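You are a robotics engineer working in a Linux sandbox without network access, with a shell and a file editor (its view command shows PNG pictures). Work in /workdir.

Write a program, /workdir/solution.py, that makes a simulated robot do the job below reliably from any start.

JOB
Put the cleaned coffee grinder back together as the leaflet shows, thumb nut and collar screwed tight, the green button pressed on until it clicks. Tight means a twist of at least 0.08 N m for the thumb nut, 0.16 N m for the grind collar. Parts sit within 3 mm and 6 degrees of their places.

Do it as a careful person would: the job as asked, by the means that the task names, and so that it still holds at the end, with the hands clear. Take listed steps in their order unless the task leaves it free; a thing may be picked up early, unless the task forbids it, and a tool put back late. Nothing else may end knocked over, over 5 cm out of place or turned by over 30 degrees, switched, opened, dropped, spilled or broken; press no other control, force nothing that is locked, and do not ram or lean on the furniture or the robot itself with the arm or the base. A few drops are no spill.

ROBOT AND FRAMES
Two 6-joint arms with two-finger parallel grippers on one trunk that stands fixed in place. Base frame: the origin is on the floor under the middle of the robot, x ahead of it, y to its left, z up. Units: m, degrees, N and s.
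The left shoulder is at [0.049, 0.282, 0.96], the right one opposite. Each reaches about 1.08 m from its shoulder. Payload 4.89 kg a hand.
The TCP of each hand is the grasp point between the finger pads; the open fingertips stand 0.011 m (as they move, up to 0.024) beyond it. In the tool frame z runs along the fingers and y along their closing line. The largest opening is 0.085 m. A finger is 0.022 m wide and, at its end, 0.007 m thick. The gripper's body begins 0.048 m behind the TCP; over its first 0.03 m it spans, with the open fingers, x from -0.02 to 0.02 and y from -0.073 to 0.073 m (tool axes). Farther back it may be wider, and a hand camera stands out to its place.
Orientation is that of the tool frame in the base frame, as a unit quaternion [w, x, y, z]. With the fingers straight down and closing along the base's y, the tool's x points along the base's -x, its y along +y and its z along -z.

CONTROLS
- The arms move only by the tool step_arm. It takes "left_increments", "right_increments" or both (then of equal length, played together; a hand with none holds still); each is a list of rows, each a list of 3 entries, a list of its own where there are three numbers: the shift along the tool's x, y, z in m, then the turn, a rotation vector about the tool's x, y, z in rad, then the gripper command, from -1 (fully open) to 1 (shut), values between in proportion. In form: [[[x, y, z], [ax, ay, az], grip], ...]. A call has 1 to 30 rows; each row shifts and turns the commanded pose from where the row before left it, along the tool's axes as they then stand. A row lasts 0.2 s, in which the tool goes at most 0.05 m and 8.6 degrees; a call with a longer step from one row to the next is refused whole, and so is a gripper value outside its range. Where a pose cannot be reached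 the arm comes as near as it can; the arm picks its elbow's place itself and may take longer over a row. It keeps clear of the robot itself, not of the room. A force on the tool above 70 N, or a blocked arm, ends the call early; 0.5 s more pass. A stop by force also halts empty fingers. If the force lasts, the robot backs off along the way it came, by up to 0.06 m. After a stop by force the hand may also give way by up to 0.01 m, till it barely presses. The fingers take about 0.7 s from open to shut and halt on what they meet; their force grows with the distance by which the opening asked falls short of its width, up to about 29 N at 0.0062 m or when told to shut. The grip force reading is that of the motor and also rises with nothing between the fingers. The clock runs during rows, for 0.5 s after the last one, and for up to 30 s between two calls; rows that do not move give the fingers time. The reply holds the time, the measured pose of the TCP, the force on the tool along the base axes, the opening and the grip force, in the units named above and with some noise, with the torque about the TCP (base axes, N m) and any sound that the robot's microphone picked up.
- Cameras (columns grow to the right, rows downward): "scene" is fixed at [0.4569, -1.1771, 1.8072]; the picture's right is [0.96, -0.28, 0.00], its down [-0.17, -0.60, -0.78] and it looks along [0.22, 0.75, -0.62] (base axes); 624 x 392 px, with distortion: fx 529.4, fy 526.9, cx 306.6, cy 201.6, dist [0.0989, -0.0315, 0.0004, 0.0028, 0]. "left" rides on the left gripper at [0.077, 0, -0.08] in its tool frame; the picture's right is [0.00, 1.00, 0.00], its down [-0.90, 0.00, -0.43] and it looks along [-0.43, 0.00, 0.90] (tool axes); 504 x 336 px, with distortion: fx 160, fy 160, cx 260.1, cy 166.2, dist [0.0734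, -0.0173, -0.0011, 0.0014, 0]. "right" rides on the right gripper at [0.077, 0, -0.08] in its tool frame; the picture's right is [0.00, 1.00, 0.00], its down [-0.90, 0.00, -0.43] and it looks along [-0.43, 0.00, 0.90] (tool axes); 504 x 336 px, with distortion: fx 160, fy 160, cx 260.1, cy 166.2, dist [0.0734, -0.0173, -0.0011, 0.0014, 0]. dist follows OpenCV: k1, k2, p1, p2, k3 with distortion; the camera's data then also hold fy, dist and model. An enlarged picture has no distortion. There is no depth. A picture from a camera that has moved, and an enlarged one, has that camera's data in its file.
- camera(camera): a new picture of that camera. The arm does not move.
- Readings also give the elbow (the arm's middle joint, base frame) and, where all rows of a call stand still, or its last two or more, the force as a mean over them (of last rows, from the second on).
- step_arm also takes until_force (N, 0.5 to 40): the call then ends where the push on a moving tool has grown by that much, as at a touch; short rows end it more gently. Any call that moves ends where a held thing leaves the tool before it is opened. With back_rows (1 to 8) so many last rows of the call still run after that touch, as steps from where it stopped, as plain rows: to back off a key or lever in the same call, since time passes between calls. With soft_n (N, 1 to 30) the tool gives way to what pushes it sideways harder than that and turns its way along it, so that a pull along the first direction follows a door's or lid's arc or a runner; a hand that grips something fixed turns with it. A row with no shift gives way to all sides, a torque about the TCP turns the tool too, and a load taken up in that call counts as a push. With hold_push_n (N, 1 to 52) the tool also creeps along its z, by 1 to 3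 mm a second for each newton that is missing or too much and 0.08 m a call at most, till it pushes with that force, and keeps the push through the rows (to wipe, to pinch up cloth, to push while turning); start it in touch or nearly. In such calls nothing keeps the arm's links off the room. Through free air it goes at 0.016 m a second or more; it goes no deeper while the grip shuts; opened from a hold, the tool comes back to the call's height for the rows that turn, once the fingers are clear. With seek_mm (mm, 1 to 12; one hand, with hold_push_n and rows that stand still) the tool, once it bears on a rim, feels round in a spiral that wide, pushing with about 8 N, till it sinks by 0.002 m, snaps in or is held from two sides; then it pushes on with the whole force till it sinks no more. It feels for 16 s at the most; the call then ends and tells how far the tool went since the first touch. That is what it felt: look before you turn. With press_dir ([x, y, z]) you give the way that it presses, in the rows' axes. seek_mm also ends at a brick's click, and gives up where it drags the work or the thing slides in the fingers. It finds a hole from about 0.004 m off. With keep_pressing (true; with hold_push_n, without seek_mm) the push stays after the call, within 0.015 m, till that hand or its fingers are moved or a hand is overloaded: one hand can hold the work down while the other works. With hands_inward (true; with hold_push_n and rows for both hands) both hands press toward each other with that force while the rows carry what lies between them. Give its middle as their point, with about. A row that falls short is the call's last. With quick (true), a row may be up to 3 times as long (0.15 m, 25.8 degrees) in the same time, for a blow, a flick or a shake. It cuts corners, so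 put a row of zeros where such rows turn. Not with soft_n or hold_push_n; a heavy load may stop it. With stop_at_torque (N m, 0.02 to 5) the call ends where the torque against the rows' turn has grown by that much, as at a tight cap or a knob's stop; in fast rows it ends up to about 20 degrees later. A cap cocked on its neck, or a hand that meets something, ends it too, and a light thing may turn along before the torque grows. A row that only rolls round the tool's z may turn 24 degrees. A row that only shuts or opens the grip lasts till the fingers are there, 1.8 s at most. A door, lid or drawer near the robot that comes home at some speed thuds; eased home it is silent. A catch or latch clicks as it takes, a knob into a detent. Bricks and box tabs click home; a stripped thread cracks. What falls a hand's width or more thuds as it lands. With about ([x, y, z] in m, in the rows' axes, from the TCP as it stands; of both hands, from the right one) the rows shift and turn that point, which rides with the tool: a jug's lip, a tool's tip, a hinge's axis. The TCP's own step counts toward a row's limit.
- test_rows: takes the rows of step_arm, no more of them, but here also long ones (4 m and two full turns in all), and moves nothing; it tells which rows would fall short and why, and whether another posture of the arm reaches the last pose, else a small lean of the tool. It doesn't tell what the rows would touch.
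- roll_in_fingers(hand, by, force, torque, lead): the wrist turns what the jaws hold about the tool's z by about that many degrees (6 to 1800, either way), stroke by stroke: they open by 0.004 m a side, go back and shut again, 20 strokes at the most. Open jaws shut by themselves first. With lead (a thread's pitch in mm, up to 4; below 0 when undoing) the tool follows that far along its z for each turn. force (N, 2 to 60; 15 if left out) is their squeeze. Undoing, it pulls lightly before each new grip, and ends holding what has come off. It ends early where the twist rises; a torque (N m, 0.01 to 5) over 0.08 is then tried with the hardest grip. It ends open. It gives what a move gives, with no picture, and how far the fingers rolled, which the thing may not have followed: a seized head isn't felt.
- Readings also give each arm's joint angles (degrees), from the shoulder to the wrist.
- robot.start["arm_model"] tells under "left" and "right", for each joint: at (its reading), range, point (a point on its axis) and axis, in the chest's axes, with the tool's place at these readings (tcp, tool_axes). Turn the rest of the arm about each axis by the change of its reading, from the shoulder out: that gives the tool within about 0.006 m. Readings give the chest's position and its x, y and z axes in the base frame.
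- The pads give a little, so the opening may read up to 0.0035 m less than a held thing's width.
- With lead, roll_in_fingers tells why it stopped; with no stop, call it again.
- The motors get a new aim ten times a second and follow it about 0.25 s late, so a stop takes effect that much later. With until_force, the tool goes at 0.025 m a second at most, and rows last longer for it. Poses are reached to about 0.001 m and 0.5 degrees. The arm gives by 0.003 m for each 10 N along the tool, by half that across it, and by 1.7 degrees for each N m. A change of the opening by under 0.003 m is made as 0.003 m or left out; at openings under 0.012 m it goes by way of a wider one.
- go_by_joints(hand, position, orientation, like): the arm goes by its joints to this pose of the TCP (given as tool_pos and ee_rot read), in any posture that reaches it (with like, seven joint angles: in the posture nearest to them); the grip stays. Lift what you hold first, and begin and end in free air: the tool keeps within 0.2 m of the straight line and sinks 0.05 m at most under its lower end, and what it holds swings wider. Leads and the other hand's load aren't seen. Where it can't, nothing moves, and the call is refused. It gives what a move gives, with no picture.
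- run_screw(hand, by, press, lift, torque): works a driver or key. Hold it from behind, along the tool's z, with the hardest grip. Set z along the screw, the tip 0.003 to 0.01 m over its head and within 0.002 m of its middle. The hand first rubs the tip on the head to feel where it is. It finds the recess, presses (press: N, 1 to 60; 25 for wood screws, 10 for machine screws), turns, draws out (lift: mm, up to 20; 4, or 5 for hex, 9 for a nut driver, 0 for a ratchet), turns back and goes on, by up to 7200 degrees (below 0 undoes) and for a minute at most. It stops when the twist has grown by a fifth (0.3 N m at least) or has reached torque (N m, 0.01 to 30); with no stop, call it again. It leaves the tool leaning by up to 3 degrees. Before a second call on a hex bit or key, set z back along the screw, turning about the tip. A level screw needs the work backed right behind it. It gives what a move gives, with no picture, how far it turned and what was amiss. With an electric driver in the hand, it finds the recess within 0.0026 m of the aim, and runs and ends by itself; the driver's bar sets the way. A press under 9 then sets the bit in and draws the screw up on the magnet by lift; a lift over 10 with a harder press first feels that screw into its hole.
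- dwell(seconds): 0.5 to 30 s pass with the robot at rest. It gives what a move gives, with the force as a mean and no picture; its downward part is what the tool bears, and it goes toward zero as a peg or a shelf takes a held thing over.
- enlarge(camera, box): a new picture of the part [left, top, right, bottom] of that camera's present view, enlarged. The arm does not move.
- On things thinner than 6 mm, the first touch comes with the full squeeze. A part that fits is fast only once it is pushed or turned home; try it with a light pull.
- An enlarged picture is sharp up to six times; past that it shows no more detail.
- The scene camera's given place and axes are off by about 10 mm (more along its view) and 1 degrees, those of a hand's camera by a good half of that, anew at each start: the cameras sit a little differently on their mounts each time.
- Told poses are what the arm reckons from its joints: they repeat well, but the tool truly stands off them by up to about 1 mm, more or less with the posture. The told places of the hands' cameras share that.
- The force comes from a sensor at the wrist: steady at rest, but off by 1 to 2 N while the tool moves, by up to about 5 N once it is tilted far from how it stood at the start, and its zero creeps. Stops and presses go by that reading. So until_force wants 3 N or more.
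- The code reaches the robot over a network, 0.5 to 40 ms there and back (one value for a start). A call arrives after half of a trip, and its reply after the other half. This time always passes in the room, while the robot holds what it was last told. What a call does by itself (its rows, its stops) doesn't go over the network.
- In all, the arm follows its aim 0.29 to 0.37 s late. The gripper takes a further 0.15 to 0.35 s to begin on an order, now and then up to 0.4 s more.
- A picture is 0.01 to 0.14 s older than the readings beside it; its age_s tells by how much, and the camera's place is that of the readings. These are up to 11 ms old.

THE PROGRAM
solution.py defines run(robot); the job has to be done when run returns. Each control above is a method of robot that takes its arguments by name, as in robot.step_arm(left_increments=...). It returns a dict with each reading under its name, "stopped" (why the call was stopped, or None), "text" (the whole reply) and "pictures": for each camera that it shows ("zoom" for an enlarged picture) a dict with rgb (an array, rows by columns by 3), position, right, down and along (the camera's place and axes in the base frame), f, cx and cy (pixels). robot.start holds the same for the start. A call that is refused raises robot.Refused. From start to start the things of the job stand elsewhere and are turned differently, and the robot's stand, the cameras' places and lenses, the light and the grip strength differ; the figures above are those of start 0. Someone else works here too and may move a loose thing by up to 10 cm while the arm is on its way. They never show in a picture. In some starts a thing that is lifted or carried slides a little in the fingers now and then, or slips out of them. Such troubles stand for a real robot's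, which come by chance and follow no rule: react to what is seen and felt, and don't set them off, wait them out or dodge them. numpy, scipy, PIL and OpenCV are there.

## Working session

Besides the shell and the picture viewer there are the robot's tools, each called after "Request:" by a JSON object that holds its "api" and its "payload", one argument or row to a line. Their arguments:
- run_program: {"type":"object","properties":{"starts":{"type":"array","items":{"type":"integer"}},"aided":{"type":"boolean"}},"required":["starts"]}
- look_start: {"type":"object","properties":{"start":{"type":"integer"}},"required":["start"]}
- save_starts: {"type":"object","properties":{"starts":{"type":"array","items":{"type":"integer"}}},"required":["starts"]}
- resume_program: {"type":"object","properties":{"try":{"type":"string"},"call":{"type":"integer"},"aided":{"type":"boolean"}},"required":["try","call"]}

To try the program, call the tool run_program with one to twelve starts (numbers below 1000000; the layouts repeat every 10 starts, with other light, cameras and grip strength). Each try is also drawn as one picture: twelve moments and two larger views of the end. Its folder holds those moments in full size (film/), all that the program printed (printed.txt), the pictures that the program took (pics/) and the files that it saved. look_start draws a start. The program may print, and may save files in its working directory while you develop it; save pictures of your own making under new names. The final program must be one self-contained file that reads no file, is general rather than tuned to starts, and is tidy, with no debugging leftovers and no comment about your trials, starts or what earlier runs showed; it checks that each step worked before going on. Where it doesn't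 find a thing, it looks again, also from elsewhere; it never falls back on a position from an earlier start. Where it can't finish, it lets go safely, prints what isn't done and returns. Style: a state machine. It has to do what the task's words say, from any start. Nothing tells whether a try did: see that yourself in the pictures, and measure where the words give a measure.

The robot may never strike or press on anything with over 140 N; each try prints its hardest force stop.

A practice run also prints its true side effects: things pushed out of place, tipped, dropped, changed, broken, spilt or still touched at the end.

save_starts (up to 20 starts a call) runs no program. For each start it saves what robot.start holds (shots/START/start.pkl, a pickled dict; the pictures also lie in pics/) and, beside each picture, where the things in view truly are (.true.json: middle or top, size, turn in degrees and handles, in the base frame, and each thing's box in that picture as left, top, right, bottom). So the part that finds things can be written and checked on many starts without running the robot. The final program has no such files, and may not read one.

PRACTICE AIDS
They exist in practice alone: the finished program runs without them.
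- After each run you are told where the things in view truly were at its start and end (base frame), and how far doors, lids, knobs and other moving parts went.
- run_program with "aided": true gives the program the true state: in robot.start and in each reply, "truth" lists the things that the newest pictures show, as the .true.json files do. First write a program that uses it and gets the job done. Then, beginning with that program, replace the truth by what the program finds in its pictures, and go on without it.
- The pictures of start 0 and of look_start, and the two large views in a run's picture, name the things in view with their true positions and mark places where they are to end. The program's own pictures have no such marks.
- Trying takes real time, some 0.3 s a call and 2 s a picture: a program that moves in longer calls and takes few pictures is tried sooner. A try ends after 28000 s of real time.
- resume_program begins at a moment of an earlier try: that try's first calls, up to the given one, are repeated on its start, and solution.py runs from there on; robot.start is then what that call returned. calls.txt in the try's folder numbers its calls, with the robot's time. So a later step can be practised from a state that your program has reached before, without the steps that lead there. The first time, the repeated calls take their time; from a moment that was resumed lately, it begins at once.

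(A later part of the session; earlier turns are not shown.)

```bash
cd /workdir && ls -la . src dev runs keep && wc -l src/* dev/*
```

```text
.:
total 120
drwxr-xr-x 10 agent agent  4096 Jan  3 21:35 .
drwxr-xr-x 22 root  root   4096 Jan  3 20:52 ..
drwxr-xr-x  2 agent agent  4096 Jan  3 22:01 __pycache__
drwxr-xr-x  2 agent agent  4096 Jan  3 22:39 dev
drwxr-xr-x  3 agent agent  4096 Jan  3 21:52 keep
drwxr-xr-x  2 agent agent  4096 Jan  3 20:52 pics
drwxr-xr-x 24 agent agent  4096 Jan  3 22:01 runs
drwxr-xr-x 22 agent agent  4096 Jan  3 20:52 shots
-rw-r--r--  1 agent agent 74178 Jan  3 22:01 solution.py
drwxr-xr-x  2 agent agent  4096 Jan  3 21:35 src
drwxr-xr-x  3 agent agent  4096 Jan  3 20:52 start0

dev:
total 100
drwxr-xr-x  2 agent agent 4096 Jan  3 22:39 .
drwxr-xr-x 10 agent agent 4096 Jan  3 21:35 ..
-rw-r--r--  1 agent agent  748 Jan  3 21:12 ba1.py
-rw-r--r--  1 agent agent 1741 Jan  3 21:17 ba2.py
-rw-r--r--  1 agent agent 3136 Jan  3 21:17 ba3.py
-rw-r--r--  1 agent agent 2585 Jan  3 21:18 ba4.py
-rw-r--r--  1 agent agent 5363 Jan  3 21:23 ba5.py
-rw-r--r--  1 agent agent 2018 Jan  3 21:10 base.py
-rwxr-xr-x  1 agent agent  172 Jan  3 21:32 build.sh
-rw-r--r--  1 agent agent 1207 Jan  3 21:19 collect.py
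-rw-r--r--  1 agent agent 2061 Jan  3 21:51 lib.py
-rw-r--r--  1 agent agent  904 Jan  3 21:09 mont.py
-rw-r--r--  1 agent agent 3712 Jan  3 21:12 off.py
-rw-r--r--  1 agent agent  534 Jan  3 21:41 pics.py
-rw-r--r--  1 agent agent 5528 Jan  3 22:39 rec.py
-rw-r--r--  1 agent agent  638 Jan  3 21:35 resume.py
-rw-r--r--  1 agent agent  696 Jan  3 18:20 stitch.py
-rw-r--r--  1 agent agent 1220 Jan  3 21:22 t_cal.py
-rw-r--r--  1 agent agent 1123 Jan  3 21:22 t_col.py
-rw-r--r--  1 agent agent 1312 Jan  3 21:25 t_find.py
-rw-r--r--  1 agent agent  858 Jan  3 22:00 t_plan.py
-rw-r--r--  1 agent agent 1437 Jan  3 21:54 t_shift.py
-rw-r--r--  1 agent agent 1420 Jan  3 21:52 t_tight.py

keep:
total 126444
drwxr-xr-x  3 agent agent     4096 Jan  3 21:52 .
drwxr-xr-x 10 agent agent     4096 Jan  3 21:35 ..
drwxr-xr-x  2 agent agent     4096 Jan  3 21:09 003
-rw-r--r--  1 agent agent 28758271 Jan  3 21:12 d004.pkl
-rw-r--r--  1 agent agent  2436972 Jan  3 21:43 leaflet.png
-rw-r--r--  1 agent agent     3453 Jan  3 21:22 mounts.pkl
-rw-r--r--  1 agent agent      278 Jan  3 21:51 room0.pkl
-rw-r--r--  1 agent agent      278 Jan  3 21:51 room1.pkl
-rw-r--r--  1 agent agent      278 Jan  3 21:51 room2.pkl
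-rw-r--r--  1 agent agent      278 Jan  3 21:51 room3.pkl
-rw-r--r--  1 agent agent      278 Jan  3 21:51 room4.pkl
-rw-r--r--  1 agent agent      278 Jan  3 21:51 room5.pkl
-rw-r--r--  1 agent agent      278 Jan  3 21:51 room6.pkl
-rw-r--r--  1 agent agent      278 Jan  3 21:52 room7.pkl
-rw-r--r--  1 agent agent      278 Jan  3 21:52 room8.pkl
-rw-r--r--  1 agent agent      278 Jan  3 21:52 room9.pkl
-rw-r--r--  1 agent agent  9814862 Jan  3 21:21 s0.pkl
-rw-r--r--  1 agent agent  9814867 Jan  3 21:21 s1.pkl
-rw-r--r--  1 agent agent  9814874 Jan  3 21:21 s2.pkl
-rw-r--r--  1 agent agent  9814875 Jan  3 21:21 s3.pkl
-rw-r--r--  1 agent agent  9814869 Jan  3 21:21 s4.pkl
-rw-r--r--  1 agent agent  9814872 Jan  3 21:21 s5.pkl
-rw-r--r--  1 agent agent  9815093 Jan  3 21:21 s6.pkl
-rw-r--r--  1 agent agent  9814864 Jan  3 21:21 s7.pkl
-rw-r--r--  1 agent agent  9814863 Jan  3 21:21 s8.pkl
-rw-r--r--  1 agent agent  9814865 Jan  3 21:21 s9.pkl
-rw-r--r--  1 agent agent      278 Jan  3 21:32 wall0.pkl
-rw-r--r--  1 agent agent      278 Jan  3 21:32 wall1.pkl
-rw-r--r--  1 agent agent      278 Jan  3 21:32 wall2.pkl
-rw-r--r--  1 agent agent      278 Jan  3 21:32 wall3.pkl
-rw-r--r--  1 agent agent      278 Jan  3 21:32 wall4.pkl
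-rw-r--r--  1 agent agent      278 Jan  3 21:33 wall5.pkl
-rw-r--r--  1 agent agent      278 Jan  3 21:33 wall6.pkl
-rw-r--r--  1 agent agent      278 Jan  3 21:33 wall7.pkl
-rw-r--r--  1 agent agent      278 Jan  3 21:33 wall8.pkl
-rw-r--r--  1 agent agent      278 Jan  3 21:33 wall9.pkl

runs:
total 96
drwxr-xr-x 24 agent agent 4096 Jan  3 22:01 .
drwxr-xr-x 10 agent agent 4096 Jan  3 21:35 ..
drwxr-xr-x  2 agent agent 4096 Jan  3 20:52 002_start0
drwxr-xr-x  4 agent agent 4096 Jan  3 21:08 003_start1
drwxr-xr-x  4 agent agent 4096 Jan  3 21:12 004_start1
drwxr-xr-x  4 agent agent 4096 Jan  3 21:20 005_start0
drwxr-xr-x  4 agent agent 4096 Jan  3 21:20 005_start1
drwxr-xr-x  4 agent agent 4096 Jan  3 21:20 005_start2
drwxr-xr-x  4 agent agent 4096 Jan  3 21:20 005_start3
drwxr-xr-x  4 agent agent 4096 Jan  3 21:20 005_start4
drwxr-xr-x  4 agent agent 4096 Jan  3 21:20 005_start5
drwxr-xr-x  4 agent agent 4096 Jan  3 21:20 005_start6
drwxr-xr-x  4 agent agent 4096 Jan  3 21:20 005_start7
drwxr-xr-x  4 agent agent 4096 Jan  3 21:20 005_start8
drwxr-xr-x  4 agent agent 4096 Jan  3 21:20 005_start9
drwxr-xr-x  4 agent agent 4096 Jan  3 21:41 006_start3
drwxr-xr-x  4 agent agent 4096 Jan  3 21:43 007_start3
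drwxr-xr-x  4 agent agent 4096 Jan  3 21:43 008_start3
drwxr-xr-x  4 agent agent 4096 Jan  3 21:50 009_start3
drwxr-xr-x  4 agent agent 4096 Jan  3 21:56 010_start9
drwxr-xr-x  4 agent agent 4096 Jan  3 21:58 011_start9
drwxr-xr-x  4 agent agent 4096 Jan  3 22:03 012_start2
drwxr-xr-x  4 agent agent 4096 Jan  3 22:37 012_start3
drwxr-xr-x  4 agent agent 4096 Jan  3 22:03 012_start9

src:
total 96
drwxr-xr-x  2 agent agent  4096 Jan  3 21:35 .
drwxr-xr-x 10 agent agent  4096 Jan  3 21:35 ..
-rw-r--r--  1 agent agent  4939 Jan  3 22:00 10_base.py
-rw-r--r--  1 agent agent  4118 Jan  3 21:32 20_solids.py
-rw-r--r--  1 agent agent  9639 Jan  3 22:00 25_parts.py
-rw-r--r--  1 agent agent  9089 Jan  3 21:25 30_vision.py
-rw-r--r--  1 agent agent  6182 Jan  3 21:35 35_find.py
-rw-r--r--  1 agent agent 15072 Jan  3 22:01 40_plan.py
-rw-r--r--  1 agent agent  4436 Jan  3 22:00 50_arm.py
-rw-r--r--  1 agent agent 15191 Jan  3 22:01 60_job.py
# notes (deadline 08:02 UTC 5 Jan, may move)
Leaflet order: button(pin on base) , cup (slide between rails under spout), paddle, cone, nut(screw), ring burr (tabs in slots), gasket, collar(screw), hopper, guard, lid
UR5e arms, bases (0.06,+-0.42,0.96); reach is tight -> leaning grasps (about closing axis) + planner. Counter z=0.822. Body front = (sin yaw,-cos yaw); layouts 0,5,8,9 face away.
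dev/mont.py OUT COLS files... (env W,G) makes montages. keep/003 = close-ups of all parts (start 1).
   133 src/10_base.py
    93 src/20_solids.py
   191 src/25_parts.py
   175 src/30_vision.py
   117 src/35_find.py
   308 src/40_plan.py
    96 src/50_arm.py
   340 src/60_job.py
    14 dev/ba1.py
    29 dev/ba2.py
    51 dev/ba3.py
    40 dev/ba4.py
    70 dev/ba5.py
    38 dev/base.py
     3 dev/build.sh
    25 dev/collect.py
    29 dev/lib.py
    16 dev/mont.py
    64 dev/off.py
     7 dev/pics.py
    96 dev/rec.py
     8 dev/resume.py
    16 dev/stitch.py
    18 dev/t_cal.py
    18 dev/t_col.py
    20 dev/t_find.py
    12 dev/t_plan.py
    22 dev/t_shift.py
    17 dev/t_tight.py
  2066 total
```

```bash
cd /workdir && cat src/10_base.py src/20_solids.py src/25_parts.py
```

```text
"""Puts the coffee grinder together in the order of its leaflet.

The hand cameras are calibrated on the fingers, the counter is surveyed, and then a
state machine takes each part through: plan, approach, grasp, carry, align, seat, check.
Lengths are in metres, angles in degrees; tables of dimensions are in millimetres.
"""
import itertools
from collections import Counter
from dataclasses import dataclass, field, replace
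from enum import Enum, auto

import cv2
import numpy as np
from scipy.optimize import least_squares
from scipy.spatial.transform import Rotation

MM = 1e-3
UP = np.array([0.0, 0.0, 1.0])
COUNTER_HEIGHT, COUNTER_DEPTH = 0.822, 0.42
FULL_OPENING = 0.085
SIGHTING_SCORE = 0.28
TRAVEL_STEP, TURN_STEP = 0.04, 7.5
LEANS = (0, -10, 10, -20, 20, -30, 30, -40, 40)
SPINS = np.arange(0, 360, TURN_STEP)


# ---------------------------------------------------------------- geometry

def unit(v):
    return v / np.maximum(np.linalg.norm(v, axis=-1, keepdims=True), 1e-12)


def wrap(angle, period=360.0):
    return (angle + period / 2) % period - period / 2


def heading(v):
    return np.degrees(np.arctan2(v[..., 1], v[..., 0]))


def turn(axis, angle):
    """Rotation matrix, or a stack of them, about a coordinate axis."""
    vector = np.radians(np.asarray(angle, float))[..., None] * np.eye(3)["xyz".index(axis)]
    return Rotation.from_rotvec(vector).as_matrix()


def tool_axes(yaw, lean):
    """Fingers down, tipped by `lean` about their level closing line to point towards `yaw`."""
    return turn("z", yaw) @ turn("y", -np.asarray(lean, float)) @ np.diag([-1.0, 1.0, -1.0])


@dataclass
class Frame:
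    p: np.ndarray = field(default_factory=lambda: np.zeros(3))
    R: np.ndarray = field(default_factory=lambda: np.eye(3))

    def __matmul__(self, other):
        return Frame(self.out(other.p), self.R @ other.R)

    def out(self, points):
        return np.asarray(points) @ self.R.T + self.p

    def into(self, points):
        return (np.asarray(points) - self.p) @ self.R

    def inverse(self):
        return Frame(-self.p @ self.R, self.R.T)

    def shifted(self, by):
        return Frame(self.p + by, self.R)

    def swung(self, centre, angle):
        """Turned about the vertical through a point."""
        return Frame(centre, turn("z", angle)) @ Frame(-centre) @ self

    def nudged(self, change):
        """Shifted by change[:3] (mm) and turned by change[3:] (degrees), in the outer axes."""
        spin = Rotation.from_rotvec(np.radians(change[3:])).as_matrix()
        return Frame(self.p + change[:3] * MM, spin @ self.R)

    @property
    def yaw(self):
        return float(heading(self.R[:, 0]))

    @property
    def tilt(self):
        return float(np.degrees(np.arccos(np.clip(self.R[2, 2], -1, 1))))


def grid(*axes):
    return np.stack(np.meshgrid(*axes, indexing="ij"), -1).reshape(-1, len(axes))


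def span(half, step):
    count = int(round(half / step))
    return np.arange(-count, count + 1) * step


def fingertip_reach(opening):
    """How far the fingertips stand beyond the TCP: the fingers swing on a link."""
    link = 0.05715
    return 0.024 - link + np.sqrt(link ** 2 - (opening / 2 - 0.0058) ** 2)


class Kinematics:
    """Closed-form reach test for one arm in its elbow-up posture."""

    def __init__(self, model, chest):
        point, axis = np.array(model["point"]), np.array(model["axis"])
        self.base = point[0] + chest
        self.sideways = (point - point[0]) @ axis[1]
        in_plane = point - np.outer(self.sideways, axis[1])
        self.upper, self.fore = np.linalg.norm(in_plane[[3, 4]] - in_plane[[1, 3]], axis=1)
        self.wrist, self.hand = np.abs(axis[5:] @ (model["tcp"] - point[5]))

    def solve(self, p, R):
        """For stacks of tool poses: spare reach, pan, roll and the wrist's and elbow's places."""
        z = R[:, :, 2]
        centre = p - self.hand * z
        flat = np.linalg.norm((centre - self.base)[:, :2], axis=1)
        pan = heading(centre - self.base) - np.degrees(np.arcsin(np.clip(self.sideways[6] / flat, -1, 1)))
        ahead, left = turn("z", pan)[:, :, 0], turn("z", pan)[:, :, 1]
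        link = unit(np.cross(z, left))
        knuckle = centre - self.wrist * link
        out, rise = ((knuckle - self.base) * ahead).sum(1), knuckle[:, 2] - self.base[2]
        stretch = np.hypot(out, rise)
        bend = (self.upper ** 2 + stretch ** 2 - self.fore ** 2) / (2 * self.upper * stretch)
        slope = np.arctan2(rise, out) + np.arccos(np.clip(bend, -1, 1))
        elbow = self.base + self.upper * (np.cos(slope)[:, None] * ahead + np.sin(slope)[:, None] * UP)
        forearm_end = knuckle + (self.sideways[4] - self.sideways[5]) * left
        roll = np.degrees(np.arctan2(-(R[:, :, 1] * link).sum(1), -(R[:, :, 0] * link).sum(1)))
        spare = np.minimum(self.upper + self.fore - stretch, stretch - 0.25)
        return spare, pan, roll, (centre, knuckle, forearm_end, elbow)


# ---------------------------------------------------------------- shapes

@dataclass
class Solid:
    """A union of boxes (x0, x1, y0, y1, z0, z1, corner radius) and tubes (r0, r1, z0, z1), in mm."""
    frame: Frame
    boxes: tuple = ()
    tubes: tuple = ()
    margin: float = 0.0

    @property
    def size(self):
        return 1.8 * MM * max(np.abs(piece).max() for piece in (*self.boxes, *self.tubes))

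    def distance(self, points):
        x, y, z = np.moveaxis(self.frame.into(points) / MM, -1, 0)
        radius = np.hypot(x, y)
        sections = [(np.maximum(radius - r1, r0 - radius if r0 else -r1), z0, z1) for r0, r1, z0, z1 in self.tubes]
        for x0, x1, y0, y1, z0, z1, corner in self.boxes:
            flat = corner_distance(np.maximum(x0 - x, x - x1) + corner, np.maximum(y0 - y, y - y1) + corner)
            sections.append((flat - corner, z0, z1))
        gaps = [corner_distance(flat, np.maximum(z0 - z, z - z1)) for flat, z0, z1 in sections]
        return MM * np.min(gaps, 0) - self.margin


def corner_distance(a, b):
    return np.hypot(np.maximum(a, 0), np.maximum(b, 0)) + np.minimum(np.maximum(a, b), 0)


def hand_solid(tool, opening):
    """The fingers and the palm, as far as they can hide something from the hand's camera."""
    half, tip = opening / MM / 2, fingertip_reach(opening) / MM
    boxes = [(-20, 20, -45, 45, -100, -48, 0)]
    for depth, y0, y1, z0, z1 in ((11, half, half + 7, tip - 38, tip), (8, half + 6, half + 14, tip - 40, tip - 6),
                                  (20, half, max(half + 32, 65), -90, tip - 38)):
        boxes += [(-depth, depth, y0, y1, z0, z1, 0), (-depth, depth, -y1, -y0, z0, z1, 0)]
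    return Solid(tool, boxes)


def hidden(points, eye, solids, margin=1 * MM):
    """Which points lie behind one of the solids, seen from the eye."""
    steps = np.geomspace(0.04, 0.9, 36)[:, None]
    along = points[..., None, :] + (eye - points)[..., None, :] * steps
    blocked = np.zeros(points.shape[:-1], bool)
    for solid in solids:
        blocked |= solid.distance(along).min(-1) < margin
    return blocked


# An edge sample is a row: point, tangent, outward direction, radius of its rounding and
# contrast (BRIGHT or DARK: how the inner side looks against the outer one).
POINT, TANGENT, OUTWARD, FILLET, CONTRAST = slice(0, 3), slice(3, 6), slice(6, 9), 9, 10
BRIGHT, DARK, ANY = -1, 1, 0


def edge_rows(points, tangent, outward, fillet, contrast):
    rows = np.empty((len(points), 11))
    rows[:, POINT], rows[:, TANGENT], rows[:, OUTWARD] = points * MM, tangent, outward
    rows[:, FILLET], rows[:, CONTRAST] = fillet * MM, contrast
    return rows


def line(a, b, outward, contrast, count=8, fillet=0.0):
    a, b = np.array(a, float), np.array(b, float)
    return edge_rows(np.linspace(a, b, count + 2)[1:-1], unit(b - a), outward, fillet, contrast)


def radial(angle):
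    angle = np.radians(angle)
    return np.stack([np.cos(angle), np.sin(angle), 0 * angle], -1)


def arc(radius, height, start, end, contrast, fillet=0.0, step=5.0, centre=(0, 0)):
    angles = np.arange(start + step / 2, end, step)
    points = radial(angles) * radius + [*centre, height]
    return edge_rows(points, radial(angles + 90), radial(angles), fillet, contrast)


def pad_edges(opening):
    """Edges of both finger pads in the tool frame: a grey side face and a black gripping face."""
    half, tip = opening / MM / 2, fingertip_reach(opening) / MM
    heel, rows = tip - 37.4, []
    for side in (-1, 1):
        face, inner, outer = side * half, side * (half + 1.46), side * (half + 6.57)
        rows += [line((11, inner, heel), (11, inner, tip - 4), (0, -side, 0), BRIGHT, 14),
                 line((11, outer, heel), (11, outer, tip - 12), (0, side, 0), BRIGHT, 12),
                 line((11, inner, heel), (11, outer, heel), (0, 0, -1), ANY, 5),
                 line((9.66, inner, tip - 1.34), (9.66, outer, tip - 1.34), UP, ANY, 5),
                 line((-11, face, heel), (-11, face, tip - 4), (-1, 0, 0), DARK, 14),
                 line((-8, face, tip), (8, face, tip), UP, DARK, 10)]
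    return np.vstack(rows)


# ---------------------------------------------------------------- the grinder and its parts

@dataclass(frozen=True)
class Grip:
    """A way to hold a part, in mm."""
    width: float        # what the fingers close on
    height: float       # that of the fingers' lowest corner
    offset: float = 0   # from the part's axis to the wall that is pinched
    release: float = 0  # how far over its seat the fingers have to let the part go
    cost: float = 0

    @property
    def wide(self):
        return min(FULL_OPENING, (self.width + 16) * MM)

    @property
    def slack(self):
        return (self.width + 9) * MM


@dataclass(frozen=True)
class Part:
    """A round part. Its frame lies in the middle of its foot; all sizes are in mm."""
    name: str
    tubes: tuple
    faces: tuple = ()       # circles seen all round: radius, height, contrast
    drums: tuple = ()       # cylinders seen by their outline: radius, foot, top, contrast, rounding
    colours: tuple = ()     # colour, radius, height and half the arc's angle about the near side
    seat: tuple = (0, 0, 0)  # its place in the grinder's frame
    entry: float = 0        # how far over its seat it first meets the grinder
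    grips: tuple = ()
    pitch: float = 0        # of its thread, if it is screwed on
    turns: float = 0        # from the start of its thread to its seat
    torque: float = 0       # the twist (N m) at which it counts as tight

    @property
    def radius(self):
        return max(tube[1] for tube in self.tubes) * MM

    @property
    def height(self):
        return max(tube[3] for tube in self.tubes) * MM

    def solid(self, frame):
        return Solid(frame, tubes=self.tubes)

    def edges(self, eye):
        near, away = heading(eye), np.hypot(*eye[:2]) / MM
        rows = [arc(radius, height, 0, 360, contrast) for radius, height, contrast in self.faces]
        for radius, foot, top, contrast, fillet in self.drums:
            half = np.degrees(np.arccos(min(1, radius / away)))
            if top is not None:
                rows.append(arc(radius - fillet, top - fillet, near + half, near + 360 - half, contrast, fillet))
            if foot is not None and half > 30:
                rows.append(arc(radius, foot, near - half, near + half, contrast))
        return np.vstack(rows)


BUTTON = Part(
    "green button", tubes=((0, 11, 0, 15),), drums=((11, 0, 15, ANY, 2.5),),
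    colours=(("green", 7, 15, 180), ("not green", 19, 8, 180)),
    seat=(122, 52, 14), entry=8, grips=(Grip(22, 2.5),))
CUP = Part(
    "grounds cup", tubes=((26, 28, 0, 70), (0, 28, 0, 2)), faces=((26.3, 70, DARK),), drums=((27.6, 1, 70, ANY, 0),),
    colours=(("grey", 20, 70, 180), ("black", 23, 70, 180), ("not black", 31, 70, 70), ("wood", 35, 0, 60)),
    seat=(86, 0, 14), entry=6, grips=(Grip(55, 42), Grip(55, 55, cost=0.7)))
PADDLE = Part(
    "paddle wheel", tubes=((4.3, 21, 0, 8), (4.3, 9, 0, 12)), faces=((4.28, 12, DARK), (9, 12, BRIGHT)),
    drums=((21, 0, 3.5, ANY, 0),),
    colours=(("white", 15, 4, 180), ("white", 6.6, 12, 180), ("wood", 28, 2, 180)),
    seat=(0, 0, 150), entry=40, grips=(Grip(41.5, 0.8, release=17), Grip(18, 8.5, release=2, cost=4)))
CONE = Part(
    "cone burr", tubes=((4.3, 13.5, 0, 8), (4.3, 11.5, 0, 18)), faces=((4.28, 18, DARK), (9, 18, ANY)),
    drums=((13.3, 0, None, ANY, 0),),
    colours=(("white", 6.6, 18, 180), ("wood", 18, 0, 100), ("wood", 24, 9, 180)),
    seat=(0, 0, 162), entry=28, grips=(Grip(26.5, 1.5, release=4.5),))
NUT = Part(
    "thumb nut", tubes=((3.3, 9.5, 0, 14),), faces=((3.3, 14, DARK), (9.5, 14, ANY)), drums=((9.5, 0, None, ANY, 0),),
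    colours=(("brass", 6.5, 14, 180), ("not brass", 18, 7, 180)),
    seat=(0, 0, 180), entry=10, grips=(Grip(19, 2),), pitch=1, turns=6, torque=0.08)
RING = Part(
    "ring burr", tubes=((15.4, 21.5, 0, 26), (15.4, 25, 0, 12)), faces=((15.4, 26, DARK), (19, 26, BRIGHT)),
    drums=((21.3, 0, 26, DARK, 0),),
    colours=(("white", 17.2, 26, 180), ("black", 21.5, 22, 50), ("not white", 9, 26, 180)),
    seat=(0, 0, 158), entry=36, grips=(Grip(42.5, 13),))
GASKET = Part(
    "gasket", tubes=((16, 25, 0, 11),), faces=((15.85, 11, DARK), (24.85, 11, ANY)), drums=((24.8, 0, None, ANY, 0),),
    colours=(("orange", 20.5, 11, 180), ("not orange", 33, 5, 180)),
    seat=(0, 0, 179), entry=15, grips=(Grip(47, 1.5, release=2),))
COLLAR = Part(
    "grind collar", tubes=((26, 30, 0, 50),), faces=((26, 50, DARK),), drums=((30, 0, 50, ANY, 0),),
    colours=(("black", 26, 50, 180), ("black", 17, 50, 180), ("black", 5, 50, 180), ("black", 27, 15, 60),
             ("not black", 35, 0, 100), ("not black", 35, 50, -100)),
    seat=(0, 0, 150), entry=44, grips=(Grip(60, 26),), pitch=2, turns=2, torque=0.16)
HOPPER = Part(
    "bean hopper", tubes=((52, 55, 42, 85), (41, 55, 33, 43), (31, 45, 23, 33), (22, 34, 13, 23), (19, 23, 0, 14)),
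    faces=((55, 85, ANY), (52, 85, ANY), (22.1, 14, DARK)), drums=((55, 42, None, ANY, 0), (51.3, None, 43, ANY, 0)),
    colours=(("black", 20.3, 14, 180), ("not black", 28, 20, 180), ("not black", 42, 34, 180), ("wood", 54, 60, 180)),
    seat=(0, 0, 190), entry=10, grips=(Grip(3, 60, 53.5), Grip(3, 60, -53.5)))
GUARD = Part(
    "finger guard", tubes=((0, 18, 0, 22), (0, 25, 21, 26), (0, 16, 21, 30), (0, 6.5, 0, 55)),
    drums=((25, None, 23.8, DARK, 0), (6.6, None, 55, DARK, 2), (18, 0, None, DARK, 0)),
    colours=(("black", 21, 24, 180), ("black", 12, 27, 180), ("not black", 30, 24, -100), ("not black", 30, 0, 100)),
    seat=(0, 0, 195), entry=80, grips=(Grip(14, 33),))
LID = Part(
    "hopper lid", tubes=((0, 51, 0, 8), (0, 56, 8, 12), (0, 10.5, 0, 29)),
    drums=((56, 8, 11.3, DARK, 1), (10.5, None, 29, BRIGHT, 1.5)),
    colours=(("black", 50, 11, 180), ("black", 35, 11, 180), ("white", 5, 29, 180), ("not black", 64, 8, 180)),
    seat=(0, 0, 267), entry=8, grips=(Grip(21, 14),))
LEAFLET_ORDER = (BUTTON, CUP, PADDLE, CONE, NUT, RING, GASKET, COLLAR, HOPPER, GUARD, LID)

# The grinder's frame lies on the counter under its shaft, with x towards its front.
GRINDER_BOXES = ((-60, 140, -70, 70, 0, 14, 3), (-55.5, 55.5, -55.5, 55.5, 0, 150, 10), (50, 76, -12, 12, 106, 127, 0),
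                 (61, 107, 29.5, 33.5, 0, 20, 0), (61, 107, -33.5, -29.5, 0, 20, 0))
GRINDER_TUBES = ((22, 25.7, 150, 166), (0, 4, 150, 190))
CHAMBER = Part(
    "burr chamber", tubes=GRINDER_TUBES, faces=((22.1, 166, DARK), (25.4, 166, BRIGHT)),
    colours=(("black", 44, 150, 180), ("white", 23.7, 166, 180)), grips=(Grip(51, 152),))


def rim_edges():
    """The chamber's rim: two arcs of seven straight pieces, with a slot on either side."""
    rows = []
    for middle in (0, 180):
        corners = middle + np.linspace(-77.25, 77.25, 8)
        for a, b in zip(corners, corners[1:]):
            for radius, contrast in ((25.65, BRIGHT), (22.35, DARK)):
                rows.append(line(radial(a) * radius, radial(b) * radius, radial((a + b) / 2), contrast, 6))
        for a, side in ((corners[0], -90), (corners[-1], 90)):
            rows.append(line(radial(a) * 25.65, radial(a) * 22.35, radial(a + side), BRIGHT, 3))
    rows = np.vstack(rows)
    rows[:, POINT] += 166 * MM * UP
    return rows


def cap_edges(eye):
    """The black cap: its outline on the far sides, its border with the red housing on the near ones."""
    rows = []
    for side in (0, 90, 180, 270):
        out, along = radial(side), radial(side + 90)
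        corner = ((out + along) * 34.3)[:2]
        for half, height, sign, limits in ((53.8, 148.7, -1, (50, 20)), (55.3, 142.3, 1, (72, 120))):
            if sign * (eye @ out / MM - limits[0]) > 0:
                middle = out * half + UP * height
                rows.append(line(middle - along * 34.3, middle + along * 34.3, out, DARK, 16))
            if sign * (eye @ radial(side + 45) / MM - limits[1]) > 0:
                rows.append(arc(half - 34.3, height, side + 10, side + 80, DARK, step=10, centre=corner))
    return np.vstack(rows)


def pin_edges(eye):
    pin = np.array(BUTTON.seat, float)
    near = heading(eye - pin * MM)
    rows = [arc(2.8, 22, 0, 360, ANY, step=12, centre=pin[:2])]
    for out in radial(near + np.array([-88, 88])):
        rows.append(line(pin + 4 * out + 2 * UP, pin + 4 * out + 7 * UP, out, BRIGHT, 6))
    return np.vstack(rows)


def plate_edges(eye):
    """The base plate's outline, its rails and the button's pin, as far as the housing leaves them in sight."""
    rows = [pin_edges(eye)]
    for side in (-1, 1):
        for rail in (-31.5, 31.5):
            rows.append(line((62, rail + side * 1.9, 19.7), (106, rail + side * 1.9, 19.7), (0, side, 0), BRIGHT))
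    corners = np.array([(136, -66, 0), (136, 66, 0), (-56, 66, 0), (-56, -66, 0), (136, -66, 0)])
    for side, a, b in zip((0, 90, 180, 270), corners, corners[1:]):
        height = UP * (4 if (eye / MM - a) @ radial(side) > 4 else 10)
        rows.append(line(a + height, b + height, radial(side), DARK, 24, fillet=4))
    rows = np.vstack(rows)
    return rows[~hidden(rows[:, POINT], eye, [Solid(Frame(), GRINDER_BOXES[1:3])], 3 * MM)]


def grinder_edges(eye):
    return np.vstack([rim_edges(), cap_edges(eye), plate_edges(eye)])


# The leaflet's frame lies in the middle of its lower edge, with x towards the reader.
LEAFLET_HALF_WIDTH, LEAFLET_LENGTH, LEAFLET_LEAN = 210, 300, 28


def leaflet_points(across, along):
    flat = grid([0], across, along) * MM
    return flat @ turn("y", -LEAFLET_LEAN).T


def leaflet_solid(frame):
    board = frame @ Frame(R=turn("y", -LEAFLET_LEAN))
    return Solid(board, ((-170, 0, -LEAFLET_HALF_WIDTH, LEAFLET_HALF_WIDTH, 0, LEAFLET_LENGTH, 0),), margin=8 * MM)
```

```bash
cd /workdir && cat src/30_vision.py src/35_find.py
```

```text
# ---------------------------------------------------------------- pictures

def told_camera(picture):
    axes = np.array([picture["right"], picture["down"], picture["along"]], float).T
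    return Frame(np.array(picture["position"], float), Rotation.from_matrix(axes).as_matrix())


def sample(image, pixels, interpolation=cv2.INTER_LINEAR):
    flat = np.clip(pixels.reshape(-1, 2), -9, 9999).astype(np.float32)
    padded = np.resize(flat, (len(flat) // 1000 + 1, 1000, 2))
    values = cv2.remap(image, padded, None, interpolation, borderMode=cv2.BORDER_REPLICATE)
    return values.reshape(-1, *image.shape[2:])[:len(flat)].reshape(*pixels.shape[:-1], *image.shape[2:])


def ramp(value, none, full):
    return np.clip((value - none) / (full - none), 0, 1)


def colour_maps(image):
    """Colour classes by two ratios that hardly change with the light."""
    red, green, blue = np.moveaxis(image, -1, 0)
    redness, yellowness = (red - green) / (red + green + 4), (green - blue) / (green + blue + 4)
    grey = ramp(yellowness, 0.26, 0.16) * ramp(np.abs(redness - 0.05), 0.25, 0.15)
    deep = ramp(yellowness, 0.42, 0.54)
    return {"grey": grey,
            "white": grey * ramp(green, 14, 34),
            "black": np.maximum(grey * ramp(green, 70, 30), ramp(red, 16, 8)),
            "wood": ramp(yellowness, 0.16, 0.25) * ramp(yellowness, 0.66, 0.54) * ramp(np.abs(redness - 0.24), 0.2, 0.14),
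            "brass": deep * ramp(np.abs(redness - 0.2), 0.18, 0.1),
            "orange": deep * ramp(redness, 0.28, 0.35),
            "red": ramp(redness, 0.4, 0.5) * ramp(yellowness, 0.62, 0.5),
            "green": ramp(redness, -0.08, -0.22)}


class View:
    """A picture, the place of its camera and the solids that hide things in it."""

    def __init__(self, picture, camera, blockers=()):
        self.camera, self.blockers = camera, list(blockers)
        self.focal = np.array([picture["f"], picture.get("fy", picture["f"])])
        self.centre = np.array([picture["cx"], picture["cy"]])
        self.distortion = picture.get("dist", (0.0, 0.0))
        self.image = cv2.GaussianBlur(np.asarray(picture["rgb"], np.float32), (0, 0), 0.8)
        self.size = np.array(self.image.shape[1::-1])
        self.cache = {}

    def project(self, points):
        local = self.camera.into(points)
        flat = local[..., :2] / np.maximum(local[..., 2:], 1e-3)
        square = np.minimum((flat ** 2).sum(-1, keepdims=True), 4)
        return flat * (1 + self.distortion[0] * square + self.distortion[1] * square ** 2) * self.focal + self.centre

    def holds(self, pixels, border=4):
        return ((pixels > border) & (pixels < self.size - 1 - border)).all(-1)

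    def pixels_per_metre(self, point):
        return self.focal[0] / max(self.camera.into(point)[2], 0.02)

    def slopes(self, blur):
        """Gradients of the colour's logarithm along the columns and the rows."""
        if blur not in self.cache:
            soft = cv2.GaussianBlur(np.log(self.image + 8), (0, 0), blur)
            self.cache[blur] = [cv2.Sobel(soft, -1, a, 1 - a) * blur / 8 for a in (1, 0)]
        return self.cache[blur]

    def colour(self, name):
        """How much each pixel has the named colour, from 0 to 1."""
        if name.startswith("not "):
            return 1 - self.colour(name[4:])
        if name not in self.cache:
            self.cache.update(colour_maps(self.image))
        return self.cache[name]

    def share(self, name, points):
        """How much of each set of points in the picture shows the colour; 0 where most lie outside."""
        pixels = self.project(points)
        inside = self.holds(pixels, 0)
        return (sample(self.colour(name), pixels) * inside).sum(-1) / np.maximum(inside.sum(-1), 0.6 * inside.shape[-1])

    def outline(self, edges, frame):
        """The edge samples in sight: their points, their normals in the picture, their contrast."""
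        eye = frame.into(self.camera.p)
        rows = edges(eye)
        across = unit(np.cross(rows[:, TANGENT], rows[:, POINT] - eye))
        across *= np.sign((across * rows[:, OUTWARD]).sum(1))[:, None]
        points = frame.out(rows[:, POINT] + across * rows[:, FILLET, None])
        pixels = self.project(points)
        along = unit(self.project(points + 1e-4 * rows[:, TANGENT] @ frame.R.T) - pixels)
        normal = np.stack([along[:, 1], -along[:, 0]], 1)
        normal *= np.sign((normal * (self.project(points + 1e-4 * across @ frame.R.T) - pixels)).sum(1))[:, None]
        seen = self.holds(pixels) & ~hidden(points, self.camera.p, self.blockers)
        return points[seen], normal[seen], rows[seen, CONTRAST]

    def edge_support(self, edges, frame, shifts, blur):
        """For each shift of the frame and each edge sample, how well the picture's slopes agree (up to 1)."""
        points, normal, contrast = self.outline(edges, frame)
        if not len(points):
            return np.zeros((len(shifts), 0))
        pixels = self.project(points + shifts[:, None])
        dx, dy = (sample(slope, pixels) for slope in self.slopes(blur))
        outward = dx * normal[:, :1] + dy * normal[:, 1:]
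        agreement = (outward ** 2).sum(-1) / ((dx ** 2 + dy ** 2).sum(-1) + 1e-9)
        strength = np.linalg.norm(outward, axis=-1)
        return (2 * agreement - 1) * strength / (strength + 0.08) * (outward.sum(-1) * contrast >= 0)

    def find_edges(self, pixels, normal, contrast, reach):
        """The offset of the best edge along each normal, and whether there is one."""
        offsets = span(reach + 1.5, 0.5)
        colours = sample(self.image, pixels[:, None] + normal[:, None] * offsets[:, None], cv2.INTER_CUBIC)
        change, offsets = colours[:, 4:] - colours[:, :-4], offsets[3:-3]
        strength = np.linalg.norm(change, axis=2) * (change.sum(2) * contrast[:, None] >= 0)
        before, here, after = strength[:, :-2], strength[:, 1:-1], strength[:, 2:]
        peaks = here * (here >= before) * (here > after)
        best = np.arange(len(here)), (peaks / (1 + (offsets / reach) ** 2)).argmax(1)
        between = (before[best] - after[best]) / np.minimum(before[best] - 2 * here[best] + after[best], -1e-6)
        return offsets[best[1]] + 0.25 * np.clip(between, -1, 1), peaks[best] > 2.5


def best_shift(views, edges, frame, shifts, step):
    """The frame moved by that one of the shifts at which its edges are best supported."""
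    support = []
    for view in views:
        blur = max(1, round(0.6 * step * view.pixels_per_metre(frame.p)))
        support.append(view.edge_support(edges, frame, shifts, blur))
    support = np.hstack(support)
    score = support.sum(1) / max(support.shape[1], 20)
    return frame.shifted(shifts[score.argmax()]), float(score.max())


def fit_edges(views, edges, start, freedom, prior=None, reaches=(7, 4, 2.5, 2.5)):
    """Fits a frame so that its edges lie on those of the pictures.

    `freedom` holds how far it may plausibly be from the prior: three shifts (mm) and three
    turns (degrees). Returns the frame and the share of the edge samples that were matched.
    """
    prior, freedom = prior or start, np.array(freedom, float)
    free = freedom > 0
    change = np.r_[(start.p - prior.p) / MM, np.degrees(Rotation.from_matrix(start.R @ prior.R.T).as_rotvec())]

    def misses(values):
        change[free] = values
        frame = prior.nudged(change)
        return np.concatenate([((view.project(frame.out(local)) - pixels) * normal).sum(1)
                               for view, local, pixels, normal in matches])

    for reach in reaches:
        frame, matches, total = prior.nudged(change), [], 0
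        for view in views:
            points, normal, contrast = view.outline(edges, frame)
            if len(points):
                pixels = view.project(points)
                offset, found = view.find_edges(pixels, normal, contrast, reach)
                pixels = pixels + normal * offset[:, None]
                matches.append((view, frame.into(points[found]), pixels[found], normal[found]))
                total += len(points)
        if sum(len(match[1]) for match in matches) < 12:
            return start, 0.0
        for width in (reach / 2, reach / 4):
            weight = 3 / np.sqrt(1 + (misses(change[free]) / width) ** 2) / reach
            result = least_squares(lambda x: np.r_[misses(x) * weight, x / freedom[free]], change[free], method="lm")
            left_over = misses(result.x)
    return prior.nudged(change), float((np.abs(left_over) < 1).sum() / total)


def calibrate_on_fingers(pictures, nominal, opening):
    """The camera's true frame in the tool frame, and the quality of that fit."""
    views = [View(picture, nominal) for picture in pictures]
    rows = pad_edges(opening)
    tool = Frame()
    for half, step in ((24 * MM, 1.5 * MM), (2.5 * MM, 0.5 * MM)):
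        tool, _ = best_shift(views, lambda eye: rows, tool, grid(*[span(half, step)] * 3), step)
    tool, quality = fit_edges(views, lambda eye: rows, tool, (9, 9, 9, 1, 1, 1), reaches=(9, 7, 5, 4, 2.5, 2.5))
    return tool.inverse() @ nominal, quality


# ---------------------------------------------------------------- finding things

def level_shifts(half, step):
    return grid(span(half, step), span(half, step), [0])


def colour_match(view, part, places):
    """How well the picture's colours suit the part standing at each of the places."""
    score = np.ones(len(places))
    near = heading(view.camera.p - places)
    for name, radius, height, half in part.colours:
        alive = np.flatnonzero(score > 0.1)
        if len(alive):
            angles = near[alive, None] + np.linspace(-half, half, 13)[:-1] + half / 12 + (180 if half < 0 else 0)
            score[alive] *= view.share(name, places[alive, None] + (radial(angles) * radius + UP * height) * MM)
    return score


def sightings(view, part, places, step, count=3):
    """The likeliest spots of a standing part, by colour and outline: a list of (score, frame)."""
    places = places[view.holds(view.project(places + UP * part.colours[0][2] * MM), 10)]
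    score, found = colour_match(view, part, places), []
    for _ in range(4 * count):
        if len(found) == count or not len(score) or score.max() <= 0.1:
            break
        colours, place = score.max(), places[score.argmax()]
        score[np.linalg.norm(places - place, axis=1) < 12 * MM] = 0
        if not hidden(place + UP * part.height, view.camera.p, view.blockers):
            frame, _ = best_shift([view], part.edges, Frame(place), level_shifts(8 * MM, step / 2), step / 2)
            frame, outline = best_shift([view], part.edges, frame, level_shifts(step / 2, step / 6), step / 6)
            found.append((outline * np.sqrt(colours), frame))
    return found


def spot_red_housing(views, counter):
    """A rough place of the grinder: where all the views see red."""
    places = grid(np.arange(0.4, 1.2, 0.01), np.arange(-0.8, 0.8, 0.01), [counter])
    core = grid(*[span(0.03, 0.03)] * 2, [0.04, 0.07, 0.1])
    score = np.sum([np.sqrt(view.share("red", places[:, None] + core)) for view in views], 0)
    return places[score.argmax()] if score.max() > 0.6 else None


def find_grinder(views, near, edges=grinder_edges):
    """The grinder's frame and the quality of its fit, from the chamber's rim and the outline."""
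    places = near + level_shifts(0.2, 2 * MM)
    found = [sighting for view in views for sighting in sightings(view, CHAMBER, places, 2 * MM)]
    if not found:
        return None, 0.0
    place = max(found, key=lambda sighting: sighting[0])[1].p
    plate = grid(np.linspace(70, 130, 5), span(60, 20), [14]) * MM
    turned = [best_shift(views, edges, Frame(place, turn("z", yaw)), level_shifts(2 * MM, 2 * MM), 3 * MM)
              for yaw in range(0, 360, 2)]
    scores = [score - max(view.share("wood", frame.out(plate)) for view in views) for frame, score in turned]
    frame = turned[np.argmax(scores)][0]
    return fit_edges(views, edges, frame, (5, 5, 5, 0, 0, 3))


def find_leaflet(views, grinder):
    """The leaflet's frame: a light board with the counter's wood before and beside it."""
    half = LEAFLET_HALF_WIDTH
    rims = [leaflet_points(np.linspace(6 - half, half - 6, 12), [8]),
            leaflet_points([8 - half, half - 8], np.linspace(10, 200, 8))]
    beyond = [grid([12], np.linspace(-half, half, 12), [0]) * MM,
              leaflet_points([-half - 14, half + 14], np.linspace(5, 70, 6))]
    best, places, yaws = None, grid(np.arange(0.55, 1.1, 0.01), grinder.p[1] + span(0.8, 0.01), grinder.p[2:]), span(45, 3)
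    for _ in range(2):
        results = []
        for view, yaw in itertools.product(views, yaws):
            score = np.ones(len(places))
            for name, points in zip(("white", "white", "wood", "wood"), rims + beyond):
                alive = score > 0.2
                score[alive] *= view.share(name, places[alive, None] + points @ turn("z", 180 + yaw).T)
            results.append((score.max(), yaw, places[score > score.max() - 0.01].mean(0)))
        score, yaw, place = max(results, key=lambda result: result[0])
        best = Frame(place, turn("z", 180 + yaw)) if score > 0.25 else None
        places, yaws = place + level_shifts(0.02, 2 * MM), yaw + span(3, 0.5)
    return best


def find_wall(views, grinder):
    """A frame on the counter's far edge, with x into the wall."""
    results = []
    places = grinder.p + grid(np.arange(0.06, 0.5, 4 * MM), [0], [0])
    for yaw in span(30, 1):
        edge = places[:, None] + grid([0], span(0.5, 0.02), [0]) @ turn("z", yaw).T
        score = 0
        for view in views:
            wood = [sample(view.colour("wood"), view.project(edge + radial(yaw) * by)) for by in (-0.01, 0.01, 0.05, 0.1)]
            score = score + (wood[0] * np.prod(1 - np.array(wood[1:]), 0) * view.holds(view.project(edge))
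                             * ~hidden(edge, view.camera.p, view.blockers[1:], 0.02)).sum(1)
        results.append((score.max(), Frame(places[score.argmax()], turn("z", yaw))))
    return max(results, key=lambda result: result[0])[1]


def find_parts(views, parts, places, taken=()):
    """The best spot of each part that is seen, no two of them overlapping."""
    seen = [(score, part, frame) for view in views for part in parts
            for score, frame in sightings(view, part, places, 2 * MM) if score > SIGHTING_SCORE]
    found = dict(taken)
    for score, part, frame in sorted(seen, key=lambda sighting: -sighting[0]):
        if part not in found and all(np.linalg.norm(frame.p - spot.p) > max(part.radius, other.radius)
                                     for other, spot in found.items()):
            found[part] = frame
    return {part: found[part] for part in parts if part in found}


def turn_to_tabs(view, frame):
    """The ring burr's frame, turned so that its red tabs lie along y."""
    tab = grid(span(4, 1), [22.5, 24.5], np.linspace(1, 9, 5)) * MM
    tabs = np.vstack([tab, tab * (1, -1, 1)])
    turned = spins(frame, span(90, 1)[:-1])
    score = view.share("red", np.array([candidate.out(tabs) for candidate in turned]))
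    weight = ramp(score, 0.7 * score.max(), score.max() + 1e-6)
    angle = heading(weight @ radial(2 * span(90, 1)[:-1])) / 2
    return frame @ Frame(R=turn("z", angle))
```

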